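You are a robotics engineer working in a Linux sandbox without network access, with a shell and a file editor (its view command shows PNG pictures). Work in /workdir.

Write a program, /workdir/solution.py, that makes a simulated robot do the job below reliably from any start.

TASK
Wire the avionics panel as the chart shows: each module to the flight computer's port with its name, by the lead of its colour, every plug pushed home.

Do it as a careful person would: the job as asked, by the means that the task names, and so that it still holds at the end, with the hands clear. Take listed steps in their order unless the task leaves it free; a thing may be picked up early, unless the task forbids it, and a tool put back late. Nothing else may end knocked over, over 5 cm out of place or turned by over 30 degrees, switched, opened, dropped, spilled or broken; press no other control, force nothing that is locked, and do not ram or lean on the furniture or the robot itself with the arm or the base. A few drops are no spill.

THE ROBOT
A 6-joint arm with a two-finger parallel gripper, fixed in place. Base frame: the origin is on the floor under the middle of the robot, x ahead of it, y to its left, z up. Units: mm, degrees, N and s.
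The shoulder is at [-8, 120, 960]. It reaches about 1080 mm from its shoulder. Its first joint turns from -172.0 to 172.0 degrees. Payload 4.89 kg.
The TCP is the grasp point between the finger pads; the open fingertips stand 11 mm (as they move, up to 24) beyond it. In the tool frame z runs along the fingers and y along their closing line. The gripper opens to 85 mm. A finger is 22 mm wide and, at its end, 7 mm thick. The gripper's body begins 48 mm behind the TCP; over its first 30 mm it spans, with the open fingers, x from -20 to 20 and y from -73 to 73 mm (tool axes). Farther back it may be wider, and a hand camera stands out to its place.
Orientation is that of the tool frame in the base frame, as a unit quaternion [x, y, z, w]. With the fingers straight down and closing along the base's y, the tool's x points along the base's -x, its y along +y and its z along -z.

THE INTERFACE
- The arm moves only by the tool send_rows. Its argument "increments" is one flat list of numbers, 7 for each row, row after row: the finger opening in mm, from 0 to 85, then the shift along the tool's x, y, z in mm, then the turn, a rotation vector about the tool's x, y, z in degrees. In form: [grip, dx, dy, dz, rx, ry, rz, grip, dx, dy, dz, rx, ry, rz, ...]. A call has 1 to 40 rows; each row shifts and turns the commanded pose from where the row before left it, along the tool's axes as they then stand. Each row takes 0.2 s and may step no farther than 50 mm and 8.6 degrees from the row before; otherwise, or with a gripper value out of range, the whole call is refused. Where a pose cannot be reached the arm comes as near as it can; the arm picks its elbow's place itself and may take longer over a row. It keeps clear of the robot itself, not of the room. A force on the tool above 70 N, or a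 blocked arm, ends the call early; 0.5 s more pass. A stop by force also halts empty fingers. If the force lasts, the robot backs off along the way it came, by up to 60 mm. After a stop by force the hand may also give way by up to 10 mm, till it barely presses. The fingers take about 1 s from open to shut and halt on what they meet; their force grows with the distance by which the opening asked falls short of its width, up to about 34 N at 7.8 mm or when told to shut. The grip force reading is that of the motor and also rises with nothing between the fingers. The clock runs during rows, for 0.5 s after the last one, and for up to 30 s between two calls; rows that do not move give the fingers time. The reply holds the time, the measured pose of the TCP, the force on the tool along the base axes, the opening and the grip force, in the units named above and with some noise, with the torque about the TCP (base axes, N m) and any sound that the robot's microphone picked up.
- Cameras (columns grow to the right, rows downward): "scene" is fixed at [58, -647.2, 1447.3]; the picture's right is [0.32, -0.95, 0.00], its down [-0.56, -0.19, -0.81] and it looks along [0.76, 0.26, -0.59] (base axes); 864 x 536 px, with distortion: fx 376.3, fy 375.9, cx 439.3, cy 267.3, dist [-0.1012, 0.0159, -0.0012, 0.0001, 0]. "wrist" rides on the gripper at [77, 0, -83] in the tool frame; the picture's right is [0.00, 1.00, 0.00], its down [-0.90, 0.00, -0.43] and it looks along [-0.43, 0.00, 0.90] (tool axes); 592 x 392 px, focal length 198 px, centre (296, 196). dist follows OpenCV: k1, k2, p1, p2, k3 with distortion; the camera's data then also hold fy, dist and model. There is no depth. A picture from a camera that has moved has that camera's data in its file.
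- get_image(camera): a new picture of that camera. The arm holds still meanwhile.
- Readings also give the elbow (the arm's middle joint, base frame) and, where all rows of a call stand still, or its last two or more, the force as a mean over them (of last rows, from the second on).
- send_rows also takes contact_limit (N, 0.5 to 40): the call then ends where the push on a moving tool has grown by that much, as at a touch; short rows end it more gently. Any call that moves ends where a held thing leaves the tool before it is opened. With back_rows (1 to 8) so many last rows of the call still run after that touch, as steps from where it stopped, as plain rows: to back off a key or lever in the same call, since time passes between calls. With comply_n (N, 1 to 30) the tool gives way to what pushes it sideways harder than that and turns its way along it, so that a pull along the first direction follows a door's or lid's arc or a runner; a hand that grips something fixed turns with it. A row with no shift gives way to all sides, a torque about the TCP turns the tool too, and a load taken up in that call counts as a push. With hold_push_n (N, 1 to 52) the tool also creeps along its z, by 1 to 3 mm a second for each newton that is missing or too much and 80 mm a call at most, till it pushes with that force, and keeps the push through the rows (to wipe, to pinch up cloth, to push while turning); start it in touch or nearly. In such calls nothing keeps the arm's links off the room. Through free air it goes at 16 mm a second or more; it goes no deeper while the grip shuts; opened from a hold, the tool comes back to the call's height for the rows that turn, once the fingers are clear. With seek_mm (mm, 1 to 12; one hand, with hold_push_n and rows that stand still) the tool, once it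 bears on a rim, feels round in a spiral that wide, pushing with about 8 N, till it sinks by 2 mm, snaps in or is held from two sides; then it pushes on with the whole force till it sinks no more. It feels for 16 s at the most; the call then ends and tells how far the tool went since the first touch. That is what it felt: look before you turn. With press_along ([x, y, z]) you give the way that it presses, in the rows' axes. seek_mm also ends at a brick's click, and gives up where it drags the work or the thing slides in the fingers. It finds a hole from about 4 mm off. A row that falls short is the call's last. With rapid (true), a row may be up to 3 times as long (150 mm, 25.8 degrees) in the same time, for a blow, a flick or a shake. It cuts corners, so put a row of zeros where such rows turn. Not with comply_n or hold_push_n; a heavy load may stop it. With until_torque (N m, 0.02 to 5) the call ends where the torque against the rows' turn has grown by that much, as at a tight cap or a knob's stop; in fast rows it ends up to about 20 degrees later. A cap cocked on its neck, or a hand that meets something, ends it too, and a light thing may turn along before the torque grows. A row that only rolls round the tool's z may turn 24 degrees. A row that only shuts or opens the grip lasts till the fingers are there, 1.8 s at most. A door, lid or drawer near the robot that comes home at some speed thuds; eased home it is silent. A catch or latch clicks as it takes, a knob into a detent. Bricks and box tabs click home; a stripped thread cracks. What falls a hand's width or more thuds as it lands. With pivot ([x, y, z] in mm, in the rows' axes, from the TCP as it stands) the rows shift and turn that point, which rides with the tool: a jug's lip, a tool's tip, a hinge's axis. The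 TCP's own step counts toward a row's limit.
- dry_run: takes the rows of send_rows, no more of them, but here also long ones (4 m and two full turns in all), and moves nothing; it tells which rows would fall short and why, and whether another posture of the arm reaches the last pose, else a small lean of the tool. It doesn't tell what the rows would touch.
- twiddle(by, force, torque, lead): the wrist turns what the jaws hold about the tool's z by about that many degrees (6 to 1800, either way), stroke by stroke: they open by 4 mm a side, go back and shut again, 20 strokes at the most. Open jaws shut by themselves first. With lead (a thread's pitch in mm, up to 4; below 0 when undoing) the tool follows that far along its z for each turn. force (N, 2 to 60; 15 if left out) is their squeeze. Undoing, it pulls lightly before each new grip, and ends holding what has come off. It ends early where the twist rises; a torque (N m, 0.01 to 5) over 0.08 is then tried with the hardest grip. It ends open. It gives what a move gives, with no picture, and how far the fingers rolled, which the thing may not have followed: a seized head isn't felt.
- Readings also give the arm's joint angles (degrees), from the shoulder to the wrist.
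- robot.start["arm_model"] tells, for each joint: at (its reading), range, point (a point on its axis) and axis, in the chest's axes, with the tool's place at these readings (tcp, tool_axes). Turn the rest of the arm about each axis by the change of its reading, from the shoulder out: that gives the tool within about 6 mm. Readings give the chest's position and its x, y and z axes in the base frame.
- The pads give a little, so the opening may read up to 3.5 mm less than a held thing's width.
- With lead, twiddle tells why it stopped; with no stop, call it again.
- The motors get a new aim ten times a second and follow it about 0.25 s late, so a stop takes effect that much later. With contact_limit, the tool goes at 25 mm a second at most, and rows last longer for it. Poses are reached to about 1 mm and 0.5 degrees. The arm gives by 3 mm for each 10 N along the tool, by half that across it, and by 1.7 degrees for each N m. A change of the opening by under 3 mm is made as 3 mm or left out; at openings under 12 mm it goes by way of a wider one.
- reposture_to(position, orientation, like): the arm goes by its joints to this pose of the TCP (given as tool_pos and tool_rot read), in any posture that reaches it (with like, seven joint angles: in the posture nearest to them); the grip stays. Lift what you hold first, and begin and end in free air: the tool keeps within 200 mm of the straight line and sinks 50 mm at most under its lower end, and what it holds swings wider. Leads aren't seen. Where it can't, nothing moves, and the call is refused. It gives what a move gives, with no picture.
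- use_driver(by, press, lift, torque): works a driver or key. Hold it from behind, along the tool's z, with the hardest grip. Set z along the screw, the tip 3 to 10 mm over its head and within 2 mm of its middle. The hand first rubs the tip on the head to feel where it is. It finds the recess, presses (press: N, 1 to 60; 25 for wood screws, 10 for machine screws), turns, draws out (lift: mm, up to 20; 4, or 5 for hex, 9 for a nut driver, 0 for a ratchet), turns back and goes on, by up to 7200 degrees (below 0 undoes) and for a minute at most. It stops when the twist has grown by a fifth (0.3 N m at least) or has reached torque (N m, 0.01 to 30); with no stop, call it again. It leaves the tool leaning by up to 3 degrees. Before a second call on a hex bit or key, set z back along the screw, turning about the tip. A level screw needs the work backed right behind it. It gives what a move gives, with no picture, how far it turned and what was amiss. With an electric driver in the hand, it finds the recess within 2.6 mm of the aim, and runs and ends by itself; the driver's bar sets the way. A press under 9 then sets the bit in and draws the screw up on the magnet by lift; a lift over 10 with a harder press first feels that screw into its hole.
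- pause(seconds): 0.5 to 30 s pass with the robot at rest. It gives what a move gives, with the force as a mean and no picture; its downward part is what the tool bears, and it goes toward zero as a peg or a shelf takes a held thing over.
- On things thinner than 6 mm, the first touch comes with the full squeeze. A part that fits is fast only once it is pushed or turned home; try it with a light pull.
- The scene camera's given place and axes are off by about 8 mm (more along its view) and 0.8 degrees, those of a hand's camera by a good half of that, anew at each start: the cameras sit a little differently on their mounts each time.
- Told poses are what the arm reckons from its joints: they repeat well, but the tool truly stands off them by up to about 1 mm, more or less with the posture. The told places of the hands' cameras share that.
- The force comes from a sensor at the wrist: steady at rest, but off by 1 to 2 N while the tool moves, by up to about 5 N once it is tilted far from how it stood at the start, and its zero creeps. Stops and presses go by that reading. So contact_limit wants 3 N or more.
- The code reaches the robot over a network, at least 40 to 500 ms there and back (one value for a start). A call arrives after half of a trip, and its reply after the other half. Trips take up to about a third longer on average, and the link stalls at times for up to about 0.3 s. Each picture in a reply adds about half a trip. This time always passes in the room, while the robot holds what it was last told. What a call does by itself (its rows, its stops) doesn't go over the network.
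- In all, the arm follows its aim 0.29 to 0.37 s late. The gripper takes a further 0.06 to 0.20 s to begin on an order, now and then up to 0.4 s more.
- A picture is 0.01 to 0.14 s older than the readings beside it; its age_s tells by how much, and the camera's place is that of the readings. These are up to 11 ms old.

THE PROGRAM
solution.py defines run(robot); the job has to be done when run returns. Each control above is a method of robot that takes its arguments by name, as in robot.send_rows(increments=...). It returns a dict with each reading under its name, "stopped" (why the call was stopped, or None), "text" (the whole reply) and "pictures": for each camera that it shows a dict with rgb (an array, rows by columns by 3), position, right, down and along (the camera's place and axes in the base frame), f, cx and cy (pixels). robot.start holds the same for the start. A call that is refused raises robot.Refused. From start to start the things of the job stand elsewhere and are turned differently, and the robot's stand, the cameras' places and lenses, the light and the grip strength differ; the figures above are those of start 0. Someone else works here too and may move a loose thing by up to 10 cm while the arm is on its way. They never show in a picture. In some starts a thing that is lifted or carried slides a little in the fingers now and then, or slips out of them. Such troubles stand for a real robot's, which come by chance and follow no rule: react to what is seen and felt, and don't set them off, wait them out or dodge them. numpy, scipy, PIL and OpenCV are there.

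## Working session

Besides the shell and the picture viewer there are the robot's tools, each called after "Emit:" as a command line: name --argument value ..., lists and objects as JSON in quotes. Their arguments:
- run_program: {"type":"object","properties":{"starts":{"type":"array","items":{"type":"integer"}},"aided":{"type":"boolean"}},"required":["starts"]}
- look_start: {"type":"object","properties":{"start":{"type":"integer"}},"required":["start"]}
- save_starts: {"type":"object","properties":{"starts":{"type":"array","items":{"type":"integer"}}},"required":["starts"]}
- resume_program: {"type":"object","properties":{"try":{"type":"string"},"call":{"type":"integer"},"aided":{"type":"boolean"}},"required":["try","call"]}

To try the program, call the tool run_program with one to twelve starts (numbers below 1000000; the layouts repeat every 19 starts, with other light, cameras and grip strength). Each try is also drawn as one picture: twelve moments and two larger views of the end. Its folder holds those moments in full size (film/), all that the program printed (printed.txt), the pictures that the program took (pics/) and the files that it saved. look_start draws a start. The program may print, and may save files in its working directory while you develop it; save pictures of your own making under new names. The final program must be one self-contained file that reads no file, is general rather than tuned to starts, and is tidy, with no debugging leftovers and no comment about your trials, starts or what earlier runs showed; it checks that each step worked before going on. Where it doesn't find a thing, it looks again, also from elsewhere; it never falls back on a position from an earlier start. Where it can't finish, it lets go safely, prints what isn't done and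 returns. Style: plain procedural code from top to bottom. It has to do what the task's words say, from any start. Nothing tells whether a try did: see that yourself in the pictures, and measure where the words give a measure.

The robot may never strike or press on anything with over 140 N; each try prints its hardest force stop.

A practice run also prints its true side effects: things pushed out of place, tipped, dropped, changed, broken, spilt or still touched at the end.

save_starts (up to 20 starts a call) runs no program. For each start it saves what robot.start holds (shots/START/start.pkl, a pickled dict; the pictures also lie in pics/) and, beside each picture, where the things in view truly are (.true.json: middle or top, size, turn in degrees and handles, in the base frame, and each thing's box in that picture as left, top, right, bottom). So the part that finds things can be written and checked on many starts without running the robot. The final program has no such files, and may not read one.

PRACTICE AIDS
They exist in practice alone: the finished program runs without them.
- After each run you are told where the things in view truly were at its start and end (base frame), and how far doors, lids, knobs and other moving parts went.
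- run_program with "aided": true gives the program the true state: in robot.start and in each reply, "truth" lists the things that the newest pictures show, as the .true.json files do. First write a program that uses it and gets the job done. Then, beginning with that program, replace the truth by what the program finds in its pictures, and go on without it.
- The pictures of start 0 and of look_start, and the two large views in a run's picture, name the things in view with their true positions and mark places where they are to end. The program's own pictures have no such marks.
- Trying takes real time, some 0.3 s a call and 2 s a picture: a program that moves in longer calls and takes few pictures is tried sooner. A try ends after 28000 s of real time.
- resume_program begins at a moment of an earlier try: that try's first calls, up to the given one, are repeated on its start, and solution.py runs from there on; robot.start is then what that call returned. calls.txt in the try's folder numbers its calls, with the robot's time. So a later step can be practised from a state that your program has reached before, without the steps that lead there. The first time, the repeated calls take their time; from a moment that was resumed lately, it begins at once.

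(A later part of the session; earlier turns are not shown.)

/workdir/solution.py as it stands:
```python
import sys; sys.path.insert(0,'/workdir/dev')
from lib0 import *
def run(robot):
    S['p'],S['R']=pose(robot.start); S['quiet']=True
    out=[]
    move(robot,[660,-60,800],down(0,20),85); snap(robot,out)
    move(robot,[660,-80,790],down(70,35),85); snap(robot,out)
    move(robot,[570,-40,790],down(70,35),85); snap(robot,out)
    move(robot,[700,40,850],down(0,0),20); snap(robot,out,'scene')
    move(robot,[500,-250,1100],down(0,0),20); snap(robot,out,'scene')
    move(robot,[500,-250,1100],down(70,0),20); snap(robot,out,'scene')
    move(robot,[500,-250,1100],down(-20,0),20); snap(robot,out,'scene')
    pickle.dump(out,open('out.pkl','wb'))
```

View /tmp/m1.png

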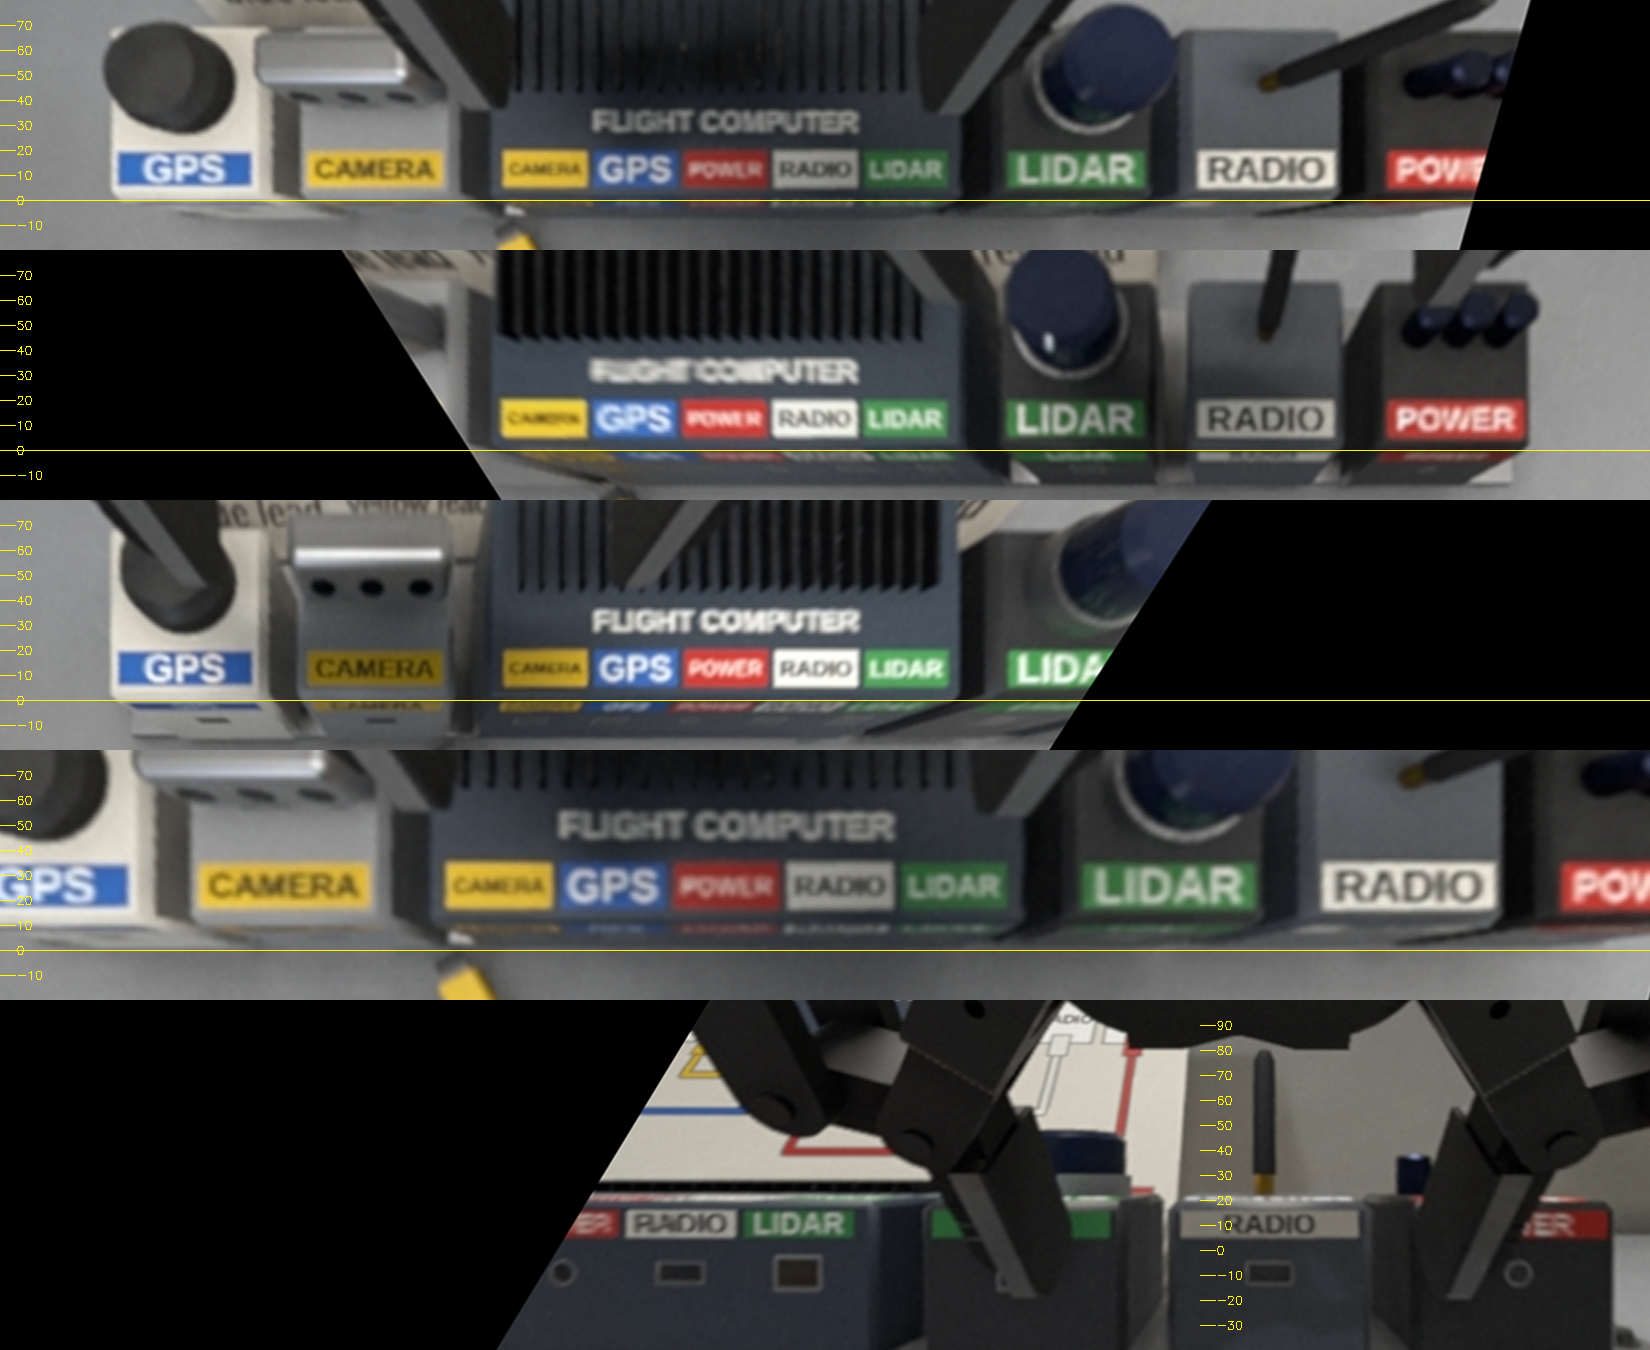

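```bash
cd /workdir
cat > dev/p1.py <<'E'
"""Wire the avionics panel: five coloured leads, each from its module to the flight computer.

Units are mm, degrees and N. The panel frame has its origin on the bench under the middle of the
flight computer's front, x into the panel, y along it to the left and z up. Plugs, sockets and hand
poses are given in that frame.
"""
from types import SimpleNamespace

import cv2
import numpy as np
from scipy.optimize import least_squares
from scipy.spatial.transform import Rotation

# The panel: each port's colour, place along the front and label width.
PORTS = [("blue", 216, 54), ("yellow", 140, 54),
         ("yellow", 72, 34), ("blue", 36, 34), ("red", 0, 34), ("white", -36, 34), ("green", -72, 34),
         ("green", -140, 54), ("white", -216, 54), ("red", -292, 54)]
PORT_HEIGHT = 34.0
PANEL_HEIGHT = 56.0
TOP_LABEL_X, TOP_LABEL_DEPTH = 12.0, 14.0

# The connectors: the body's width and height, the socket's hole, how far the metal nose stands ahead of
# the body's middle, and how deep it goes in.
FLAT = SimpleNamespace(width=17.0, height=10.0, hole=(13.0, 5.5), round=False, nose=25.0, depth=9.3)
SQUARE = SimpleNamespace(width=16.0, height=13.0, hole=(13.0, 9.5), round=False, nose=28.0, depth=13.3)
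BARREL = SimpleNamespace(width=13.0, height=12.0, hole=(6.5, 6.5), round=True, nose=26.0, depth=10.0)
KINDS = {"blue": FLAT, "yellow": FLAT, "white": FLAT, "green": SQUARE, "red": BARREL}
BODY_LENGTH = 28.0
HUES = {"red": 2, "yellow": 48, "green": 130, "blue": 216}

WIDE_OPEN = 85.0
SHUT = 0.0


class Trouble(Exception):
    """The job cannot go on."""


# ---------------------------------------------------------------- geometry

def turn(yaw):
    return Rotation.from_euler("z", yaw, degrees=True).as_matrix()


def hand(yaw=0.0, lean=0.0, roll=0.0):
    """Tool axes: fingers down, the camera behind, and the wrist leaning back by lean."""
    return Rotation.from_euler("ZYX", [yaw, -lean, roll], degrees=True).as_matrix() @ np.diag([-1.0, 1.0, -1.0])


def ramp(value, low, high):
    return np.clip((value - low) / (high - low), 0.0, 1.0)


def wrap(angle):
    return (angle + 180.0) % 360.0 - 180.0


def to_base(frame, points):
    return np.asarray(points, float) @ turn(frame[3]).T + frame[:3]


def from_base(frame, points):
    return (np.asarray(points, float) - frame[:3]) @ turn(frame[3])


def arm_sizes(start):
    """The arm's link lengths and the place where its first two axes cross."""
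    model = start["arm_model"]
    point, axis = np.array(model["point"]), np.array(model["axis"])
    shoulder, elbow, wrist, tcp = point[1], point[3], point[4], np.array(model["tcp"])
    links = sum(np.linalg.norm(np.cross(b - a, axis[1])) for a, b in ((shoulder, elbow), (elbow, wrist)))
    return SimpleNamespace(root=np.array(start["chest position"]) + [point[0][0], point[0][1], shoulder[2]],
                           links=links, side=abs((point[5] - point[0]) @ axis[1]),
                           wrist=abs((tcp - point[5]) @ axis[5]), tool=abs((tcp - point[5]) @ axis[6]))


def spare_reach(job, position, axes):
    """By how much the arm could stretch farther at this pose of the hand."""
    arm, fingers = job.arm, turn(job.frame[3]) @ axes[:, 2]
    wrist = to_base(job.frame, position) - arm.tool * fingers - arm.root
    heading = np.arctan2(wrist[1], wrist[0]) - np.arcsin(min(1.0, arm.side / np.hypot(*wrist[:2])))
    across = np.array([-np.sin(heading), np.cos(heading), 0.0])
    link = np.cross(fingers, across)
    return arm.links - np.linalg.norm(wrist - arm.side * across - arm.wrist * link / np.linalg.norm(link))


# ---------------------------------------------------------------- motion

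def tool_pose(job):
    """The measured place and axes of the hand."""
    axes = Rotation.from_quat(job.reading["tool_rot"]).as_matrix()
    return from_base(job.frame, job.reading["tool_pos"]), turn(job.frame[3]).T @ axes


def tool_force(job):
    """The force on the hand, as a mean where the reading has one."""
    return np.array(job.reading.get("mean force", job.reading["ft_force"])) @ turn(job.frame[3])


def set_frame(job, frame):
    """Change the frame that poses are given in."""
    frame = np.array(frame, float)
    job.aim = from_base(frame, to_base(job.frame, job.aim))
    job.axes = turn(job.frame[3] - frame[3]) @ job.axes
    job.frame = frame


def send(job, rows, **options):
    job.reading = job.robot.send_rows(increments=[float(value) for row in rows for value in row], **options)
    job.snapped = job.snapped or "snap" in str(job.reading.get("heard", ""))
    return job.reading["stopped"]


def move(job, position, axes=None, grip=None, step=35.0, rest=1, **options):
    """Move the hand in a straight line. Returns why it was stopped, or None."""
    position = np.array(position, float)
    axes = job.axes if axes is None else axes
    job.grip = job.grip if grip is None else grip
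    start, start_axes, way = job.aim, job.axes, position - job.aim
    swing = Rotation.from_matrix(start_axes.T @ axes).as_rotvec(degrees=True)
    count = int(max(1, np.ceil(np.linalg.norm(way) / step), np.ceil(np.linalg.norm(swing) / 8.0)))

    def axes_at(share):
        return start_axes @ Rotation.from_rotvec(swing * share, degrees=True).as_matrix()

    rows = [[job.grip, *(way @ axes_at(i / count) / count), *(swing / count)] for i in range(count)]
    rows += [[job.grip, 0, 0, 0, 0, 0, 0]] * rest
    for first in range(0, len(rows), 40):
        stopped = send(job, rows[first:first + 40], **options)
        if stopped:
            here, here_axes = tool_pose(job)
            share = np.clip((here - start) @ way / max(way @ way, 1e-6), 0.0, 1.0)
            job.aim, job.axes = start + share * way, axes_at(share)
            if np.linalg.norm(job.aim - here) > 3.0 or np.abs(job.axes - here_axes).max() > 0.03:
                job.aim, job.axes = here, here_axes
            return stopped
    job.aim, job.axes = position, axes
    return None


def trim(job, share=1.0):
    """Take the hand's measured offset from its aim into account in the next move. For free air only."""
    here, here_axes = tool_pose(job)
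    twist = Rotation.from_matrix(job.axes.T @ here_axes).as_rotvec()
    job.aim = job.aim + share * (here - job.aim)
    job.axes = job.axes @ Rotation.from_rotvec(share * twist).as_matrix()


def travel(job, position, axes, grip=None):
    """A move through free air, which must not meet anything."""
    for _ in range(2):
        stopped = move(job, position, axes, grip)
        if not stopped:
            here, here_axes = tool_pose(job)
            if np.linalg.norm(here - job.aim) > 1.5 or np.abs(here_axes - job.axes).max() > 0.015:
                trim(job, 0.7)
            return
    raise Trouble(f"the arm was stopped on its way ({stopped})")


# ---------------------------------------------------------------- pictures

def look(job):
    return job.robot.get_image(camera="wrist")["pictures"]["wrist"]


def camera(picture, mount, frame):
    """The wrist camera in a frame, with its mount's error (shift, turn, focal length in %) made good."""
    axes = np.array([picture["right"], picture["down"], picture["along"]]).T
    true_axes = axes @ Rotation.from_rotvec(mount[3:6], degrees=True).as_matrix()
    return SimpleNamespace(place=from_base(frame, picture["position"] + axes @ mount[:3]),
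                           axes=turn(frame[3]).T @ true_axes, f=picture["f"] * (1 + mount[6] / 100),
                           centre=np.array([picture["cx"], picture["cy"]]))


def project(cam, points):
    local = (np.asarray(points, float) - cam.place) @ cam.axes
    return cam.f * local[..., :2] / np.maximum(local[..., 2:], 1.0) + cam.centre


def sample(image, cam, points, how=cv2.INTER_LINEAR):
    """The image's values at a grid of points in space."""
    pixels = np.clip(project(cam, points), -9999, 9999).astype(np.float32)
    return cv2.remap(image, pixels[..., 0], pixels[..., 1], how)


def grid(xs, ys, zs):
    """A plane of points; one of the three arguments is a single number."""
    return np.squeeze(np.stack(np.meshgrid(xs, ys, zs, indexing="ij"), axis=-1))


def balanced(picture):
    """The picture with its colour cast taken out, judged by the grey bench that fills most of it."""
    rgb = cv2.GaussianBlur(picture["rgb"].astype(np.float32), (0, 0), 0.6)
    pixels = rgb[::4, ::4].reshape(-1, 3)
    light = pixels.mean(axis=1)
    pixels = pixels[(light > np.percentile(light, 45)) & (pixels.max(axis=1) < 250)]
    cast = np.median(pixels / pixels.mean(axis=1, keepdims=True), axis=0)
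    return rgb / cast.astype(np.float32)


def colour_maps(rgb):
    """For each of the strong colours, how far every pixel shows it (0 to 1)."""
    hue, _, value = cv2.split(cv2.cvtColor(rgb, cv2.COLOR_RGB2HSV))
    vivid = ramp((value - rgb.min(axis=2)) / (value + 12.0), 0.18, 0.42)
    return {name: (vivid * ramp(np.abs(wrap(hue - centre)), 30, 20)).astype(np.float32)
            for name, centre in HUES.items()}


# ---------------------------------------------------------------- finding the panel

def match_labels(picture):
    """The panel frame that best explains the row of coloured top labels, and how well it does."""
    maps = colour_maps(balanced(picture))
    cam = camera(picture, np.zeros(7), np.zeros(4))
    labels = [port for port in PORTS if port[0] in maps]

    def search(xs, ys, heights, yaws, cell):
        best = (-1.0, None)
        pad = int(330 / cell)
        wide_ys = ys[0] + cell * np.arange(-pad, len(ys) + pad)
        for height in heights:
            for yaw in yaws:
                points = grid(xs + TOP_LABEL_X, wide_ys, height + PANEL_HEIGHT) @ turn(yaw).T
                flat = {name: sample(layer, cam, points) for name, layer in maps.items()}
                score = 0.0
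                for name, y, width in labels:
                    size = (int(width / cell) | 1, int(TOP_LABEL_DEPTH / cell) | 1)
                    inner = cv2.blur(flat[name], size)
                    around = cv2.blur(flat[name], (size[0] + 2 * int(12 / cell), size[1] + 2 * int(6 / cell)))
                    first = pad + int(round(y / cell))
                    score = score + np.sqrt(np.maximum(inner - 0.6 * around, 0))[:, first:first + len(ys)]
                i, j = np.unravel_index(score.argmax(), score.shape)
                if score[i, j] > best[0]:
                    best = (score[i, j], np.array([*(turn(yaw) @ [xs[i], ys[j], height]), yaw]))
        return best[0] / len(labels), best[1]

    _, rough = search(np.arange(560, 1080, 4.0), np.arange(-320, 420, 4.0),
                      np.arange(680, 801, 20.0), np.arange(-15, 16, 1.5), 4.0)
    x, y, z = rough[:3] @ turn(rough[3])
    return search(x + np.arange(-50, 50, 2.0), y + np.arange(-40, 40, 2.0),
                  z + np.arange(-18, 19, 3.0), rough[3] + np.arange(-1.5, 1.6, 0.75), 2.0)


def find_panel(job):
    for x, y, z in ((690, 70, 1020), (690, -110, 1050), (690, 250, 1050), (560, 70, 1120)):
        travel(job, (x, y, z), hand(lean=25), WIDE_OPEN)
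        score, frame = match_labels(look(job))
        if score > 0.4:
            set_frame(job, frame)
            return
    raise Trouble("the panel was not found")


def socket_patterns(kind, cell):
    """Orthonormal patterns for a socket's picture: three for its surroundings, two for hole and rim."""
    width, height = kind.hole
    y, z = np.meshgrid(*[cell * np.arange(-n, n + 1) for n in (int((width / 2 + 3.5) / cell), int((height / 2 + 3.5) / cell))],
                       indexing="ij")
    out = np.hypot(y, z) - width / 2 if kind.round else np.maximum(abs(y) - width / 2, abs(z) - height / 2)
    hole, whole = ramp(out, cell / 2, -cell / 2), ramp(out - 1.0, cell / 2, -cell / 2)
    shapes = [np.ones_like(y), y, z] + [cv2.GaussianBlur(s, (0, 0), 0.7 / cell) for s in (hole, whole - hole)]
    basis = np.linalg.qr(np.array([shape.ravel() for shape in shapes]).T)[0]
    return [column.reshape(y.shape).astype(np.float32) for column in basis.T]


def find_socket(grey, cam, port, span, cell=0.4):
    """The pixel of a port's socket, looked for within span of where it should be, or None."""
    patterns = socket_patterns(KINDS[port[0]], cell)
    steps = int(span / cell)
    ys, zs = [cell * np.arange(-(n // 2 + steps), n // 2 + steps + 1) for n in patterns[0].shape]
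    points = grid(0.0, port[1] + ys, PORT_HEIGHT + zs)
    pixels = project(cam, points[[0, 0, -1, -1], [0, -1, 0, -1]])
    if (pixels < 0).any() or (pixels > grey.shape[::-1]).any() or np.linalg.norm(points[0, 0] - cam.place) > 280:
        return None
    patch = sample(grey, cam, points, cv2.INTER_CUBIC)
    patch -= patch.mean()
    parts = [cv2.matchTemplate(patch, pattern, cv2.TM_CCORR) ** 2 for pattern in patterns]
    total = cv2.matchTemplate(patch * patch, np.ones_like(patterns[0]), cv2.TM_CCORR)
    fit = (parts[3] + parts[4]) / (total - parts[0] - parts[1] - parts[2] + 0.1)
    i, j = np.unravel_index(fit.argmax(), fit.shape)
    if fit[i, j] < 0.55 or min(i, j) == 0 or max(i, j) == 2 * steps:
        return None
    dy, dz = [0.5 * (a - c) / (a - 2 * b + c - 1e-9) for a, b, c in (fit[i - 1:i + 2, j], fit[i, j - 1:j + 2])]
    return project(cam, [0.0, port[1] + cell * (i + dy - steps), PORT_HEIGHT + cell * (j + dz - steps)])


def fit_panel(job, pictures, spans, bench=None):
    """Fit the camera's mount and the panel frame to the sockets in the pictures.

    bench is the bench's height where it has been felt. Returns the number of sightings that agree."""
    greys = [np.log(picture["rgb"].astype(np.float32).mean(axis=2) + 8.0) for picture in pictures]
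    unknown = np.concatenate([job.mount, job.frame])
    usual = np.array([15, 15, 15, 1.5, 1.5, 1.5, 0.5])

    def misses(values):
        cams = [camera(picture, values[:7], values[7:]) for picture in pictures]
        seen = [project(cams[i], [0.0, port[1], PORT_HEIGHT]) - pixel for i, port, pixel in sightings]
        return np.concatenate(seen + [0.3 * values[:7] / usual, [0.0 if bench is None else values[9] - bench] * 20])

    for span in spans:
        sightings = []
        for i, picture in enumerate(pictures):
            cam = camera(picture, unknown[:7], unknown[7:])
            found = [(i, port, find_socket(greys[i], cam, port, span)) for port in PORTS]
            sightings += [sighting for sighting in found if sighting[2] is not None]
        if len(sightings) < 12:
            return 0
        for loss, scale in (("soft_l1", 1.0), ("cauchy", 0.5)):
            unknown = least_squares(misses, unknown, loss=loss, f_scale=scale).x
    job.mount = unknown[:7]
    set_frame(job, unknown[7:])
    return int((np.linalg.norm(misses(unknown)[:2 * len(sightings)].reshape(-1, 2), axis=1) < 1.0).sum())


def view_sockets(job, shift):
    """Pictures of the panel's front, with the hand turned differently in each."""
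    pictures = []
    for y, yaw, lean, roll in ((170, 0, 35, 0), (130, -30, 25, 0), (60, 0, 30, 22), (0, 0, 5, 0),
                               (-50, 0, 30, -22), (-130, 30, 25, 0), (-190, 0, 35, 0)):
        position = np.array([-55.0, y + shift, 85.0])
        while spare_reach(job, position, hand(yaw, lean, roll)) < 15:
            position[0] -= 10
        travel(job, position, hand(yaw, lean, roll), WIDE_OPEN)
        pictures.append(look(job))
    return pictures


def measure_panel(job):
    pictures = []
    for shift in (0, -35, 35):
        pictures += view_sockets(job, shift)
        if fit_panel(job, pictures, (9, 4, 2)) >= 20:
            return pictures
    raise Trouble("the sockets could not be made out")


def new_job(robot):
    job = SimpleNamespace(robot=robot, reading=robot.start, arm=arm_sizes(robot.start), frame=np.zeros(4),
                          mount=np.zeros(7), grip=WIDE_OPEN, snapped=False)
    job.aim, job.axes = tool_pose(job)
    return job
E
cat > dev/hook.py <<'E'


# ---- development hook
import pickle as _pickle, time as _time, traceback as _tb
_views = []
_look, _run = look, run
def look(job):
    r = job.robot.get_image(camera="wrist"); p = r["pictures"]["wrist"]
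    import sys as _s
    _views.append(dict(picture=p, truth=r.get("truth"), frame=job.frame.copy(), mount=job.mount.copy(), who=_s._getframe(1).f_code.co_name,
                       reading={k: v for k, v in job.reading.items() if k not in ("pictures", "truth")}, home=dict(getattr(job, "home", {}))))
    return p
def run(robot):
    t0 = _time.time()
    try:
        _run(robot)
    finally:
        _pickle.dump(_views, open("out.pkl", "wb"))
        print("real", round(_time.time() - t0), "cpu", round(_time.process_time()))
E
cat > dev/collect.py <<'E'


def run(robot):
    job = new_job(robot)
    find_panel(job)
    coarse = job.frame.copy()
    measure_panel(job)
    print("coarse", np.round(coarse, 1), "fine", np.round(job.frame, 2), "mount", np.round(job.mount, 2))
    for y in (170, -210):
        travel(job, (-103, y, 217), hand()); look(job)
    plugs = {}
    for v in _views:
        for t in v["truth"]:
            if "plug" in t["name"]: plugs[tuple(t["centre"])] = t
    names = set()
    for t in plugs.values():
        if t["name"] in names and "white" not in t["name"]: continue
        names.add(t["name"])
        c = from_base(job.frame, t["centre"]); yaw = t["yaw"] + 90
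        p = c + turn(yaw) @ [30, 0, 115]
        while spare_reach(job, p, hand(yaw, 15)) < 12: p[0] -= 5
        travel(job, p, hand(yaw, 15), 25); look(job)
E
cat dev/p1.py dev/collect.py dev/hook.py > solution.py
```

```text
(no output)
```

Emit:
run_program --starts '[0,11,17]' --aided true

```text
start 0: the program ran to its end; ended at 49 s after 32 calls; force stops 0; side effects: none; picture: runs/008_start0/film.png
truly, at the start (base frame, mm): blue lead middle [500.0, 224.0, 742.0]; blue plug middle [625.0, 251.0, 745.0], turned -91.0 degrees; blue plug middle [625.0, 195.0, 745.0], turned -91.0 degrees; yellow lead middle [637.0, 103.0, 743.0]; yellow plug middle [733.0, 188.0, 745.0], turned -61.0 degrees; yellow plug middle [760.0, 139.0, 745.0], turned -61.0 degrees; green lead middle [506.0, -78.0, 743.0]; green plug middle [636.0, -75.0, 746.0], turned -101.0 degrees; green plug middle [625.0, -130.0, 746.0], turned -101.0 degrees; white lead middle [467.0, -257.0, 742.0]; white plug middle [580.0, -196.0, 745.0], turned -74.0 degrees; white plug middle [595.0, -250.0, 745.0], turned -74.0 degrees; red lead middle [589.0, -16.0, 743.0]; red plug middle [703.0, 41.0, 746.0], turned -73.0 degrees; red plug middle [728.0, -41.0, 746.0], turned -73.0 degrees
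truly, at the end (base frame, mm): blue lead middle [500.0, 224.0, 742.0]; blue plug middle [625.0, 251.0, 745.0], turned -91.0 degrees; blue plug middle [625.0, 195.0, 745.0], turned -91.0 degrees; yellow lead middle [637.0, 103.0, 743.0]; yellow plug middle [733.0, 188.0, 745.0], turned -61.0 degrees; yellow plug middle [760.0, 139.0, 745.0], turned -61.0 degrees; green lead middle [506.0, -78.0, 743.0]; green plug middle [636.0, -75.0, 746.0], turned -101.0 degrees; green plug middle [625.0, -130.0, 746.0], turned -101.0 degrees; white lead middle [467.0, -257.0, 742.0]; white plug middle [580.0, -196.0, 745.0], turned -74.0 degrees; white plug middle [595.0, -250.0, 745.0], turned -74.0 degrees; red lead middle [589.0, -16.0, 743.0]; red plug middle [703.0, 41.0, 746.0], turned -73.0 degrees; red plug middle [728.0, -41.0, 746.0], turned -73.0 degrees; wiring chart middle [974.0, 81.0, 873.0], turned -89.0 degrees
coarse [770.  38. 740.   0.] fine [ 7.7778e+02  3.8610e+01  7.3832e+02 -1.5000e-01] mount [-0.37  1.88  6.4  -0.45  0.09  0.04  0.17]
real 32 cpu 3

start 11: the program crashed; ended at 65 s after 44 calls; force stops 0; side effects: none; picture: runs/008_start11/film.png
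truly, at the start (base frame, mm): blue lead middle [664.0, 370.0, 743.0]; blue plug middle [790.0, 386.0, 745.0], turned -94.0 degrees; blue plug middle [786.0, 331.0, 745.0], turned -97.0 degrees; yellow lead middle [716.0, 298.0, 744.0]; yellow plug middle [844.0, 313.0, 745.0], turned -96.0 degrees; yellow plug middle [837.0, 256.0, 745.0], turned -94.0 degrees; green lead middle [710.0, 31.0, 743.0]; green plug middle [837.0, 62.0, 746.0], turned -89.0 degrees; green plug middle [838.0, 6.0, 746.0], turned -89.0 degrees; white lead middle [730.0, -99.0, 743.0]; white plug middle [854.0, -130.0, 745.0], turned -117.0 degrees; white plug middle [829.0, -180.0, 745.0], turned -117.0 degrees; red lead middle [776.0, 207.0, 743.0]; red plug middle [910.0, 192.0, 746.0], turned -117.0 degrees; red plug middle [874.0, 114.0, 746.0], turned -114.0 degrees
truly, at the end (base frame, mm): blue lead middle [664.0, 370.0, 743.0]; blue plug middle [790.0, 386.0, 745.0], turned -94.0 degrees; blue plug middle [786.0, 331.0, 745.0], turned -97.0 degrees; yellow lead middle [716.0, 298.0, 744.0]; yellow plug middle [844.0, 313.0, 745.0], turned -96.0 degrees; yellow plug middle [837.0, 256.0, 745.0], turned -94.0 degrees; green lead middle [710.0, 31.0, 743.0]; green plug middle [837.0, 62.0, 746.0], turned -89.0 degrees; green plug middle [838.0, 6.0, 746.0], turned -89.0 degrees; white lead middle [730.0, -99.0, 743.0]; white plug middle [854.0, -130.0, 745.0], turned -117.0 degrees; white plug middle [829.0, -180.0, 745.0], turned -117.0 degrees; red lead middle [776.0, 207.0, 743.0]; red plug middle [910.0, 192.0, 746.0], turned -117.0 degrees; red plug middle [874.0, 114.0, 746.0], turned -114.0 degrees; wiring chart middle [1158.0, 165.0, 873.0], turned -96.0 degrees
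real 41 cpu 3
Traceback (most recent call last):
  File "solution.py", line 380, in run
    _run(robot)
    ~~~~^^^^^^^
  File "solution.py", line 349, in run
    measure_panel(job)
    ~~~~~~~~~~~~~^^^^^
  File "solution.py", line 335, in measure_panel
    raise Trouble("the sockets could not be made out")
<run_path>.Trouble: the sockets could not be made out

start 17: the program ran to its end; ended at 47 s after 32 calls; force stops 0; side effects: none; picture: runs/008_start17/film.png
truly, at the start (base frame, mm): blue lead middle [774.0, 350.0, 743.0]; blue plug middle [895.0, 390.0, 745.0], turned -84.0 degrees; blue plug middle [900.0, 334.0, 745.0], turned -84.0 degrees; yellow lead middle [729.0, 198.0, 743.0]; yellow plug middle [856.0, 212.0, 745.0], turned -96.0 degrees; yellow plug middle [850.0, 156.0, 745.0], turned -96.0 degrees; green lead middle [675.0, -52.0, 743.0]; green plug middle [802.0, -26.0, 746.0], turned -91.0 degrees; green plug middle [801.0, -82.0, 746.0], turned -91.0 degrees; white lead middle [660.0, -200.0, 743.0]; white plug middle [773.0, -138.0, 745.0], turned -74.0 degrees; white plug middle [788.0, -192.0, 745.0], turned -74.0 degrees; red lead middle [770.0, 91.0, 743.0]; red plug middle [905.0, 107.0, 746.0], turned -102.0 degrees; red plug middle [887.0, 22.0, 746.0], turned -102.0 degrees
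truly, at the end (base frame, mm): blue lead middle [774.0, 350.0, 743.0]; blue plug middle [895.0, 390.0, 745.0], turned -84.0 degrees; blue plug middle [900.0, 334.0, 745.0], turned -84.0 degrees; yellow lead middle [729.0, 198.0, 743.0]; yellow plug middle [856.0, 212.0, 745.0], turned -96.0 degrees; yellow plug middle [850.0, 156.0, 745.0], turned -96.0 degrees; green lead middle [675.0, -52.0, 743.0]; green plug middle [802.0, -26.0, 746.0], turned -91.0 degrees; green plug middle [801.0, -82.0, 746.0], turned -91.0 degrees; white lead middle [660.0, -200.0, 743.0]; white plug middle [773.0, -138.0, 745.0], turned -74.0 degrees; white plug middle [788.0, -192.0, 745.0], turned -74.0 degrees; red lead middle [770.0, 91.0, 743.0]; red plug middle [905.0, 107.0, 746.0], turned -102.0 degrees; red plug middle [887.0, 22.0, 746.0], turned -102.0 degrees; wiring chart middle [1166.0, 103.0, 873.0], turned -90.0 degrees
coarse [916.2  88.1 743.   -2.2] fine [9.2953e+02 8.7500e+01 7.3987e+02 2.0000e-02] mount [ 0.47 -0.82 11.33 -0.38  0.04  0.2  -0.2 ]
real 30 cpu 2
```

```bash
cd /workdir; ls runs
```

```text
002_start0
003_start0
004_start0
005_start0
006_start1
008_start0
008_start11
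008_start17
```

```bash
cd /workdir/dev; cat > t1.py <<'E'
import pickle,sys,numpy as np,cv2
np.set_printoptions(suppress=True,precision=2,linewidth=200)
from p1 import *
V=pickle.load(open(sys.argv[1]+'/out.pkl','rb'))
print(match_labels(V[0]['picture']))
pics=[v for v in V if v['who']=='view_sockets'][:7]
out=[]
for v in pics:
    p=v['picture']; cam=camera(p,v['mount'],v['frame'])
    im=sample(p['rgb'],cam,grid(0.,np.arange(270,-340,-.4),np.arange(70,-5,-.4)).transpose(1,0,2),cv2.INTER_CUBIC)[...,::-1].copy()
    grey=np.log(p['rgb'].astype(np.float32).mean(2)+8)
    for port in PORTS:
        cv2.drawMarker(im,(int((270-port[1])*2.5),90),(0,255,255),0,8)
    print([i for i,port in enumerate(PORTS) if find_socket(grey,cam,port,9) is not None],[i for i,port in enumerate(PORTS) if find_socket(grey,cam,port,16) is not None])
    out.append(im)
cv2.imwrite('/tmp/m1.png',np.vstack(out))
E
python3 t1.py ../runs/008_start11
```

```text
(np.float32(0.5977153), array([921.64, 186.08, 731.  ,   0.75]))
[] [0, 1, 2, 4]
[] [0, 1, 2, 3, 4]
[] [0, 1, 2, 5]
[] [4]
[] [3, 5]
[] [3, 5, 8]
[] [3, 5, 8]
```

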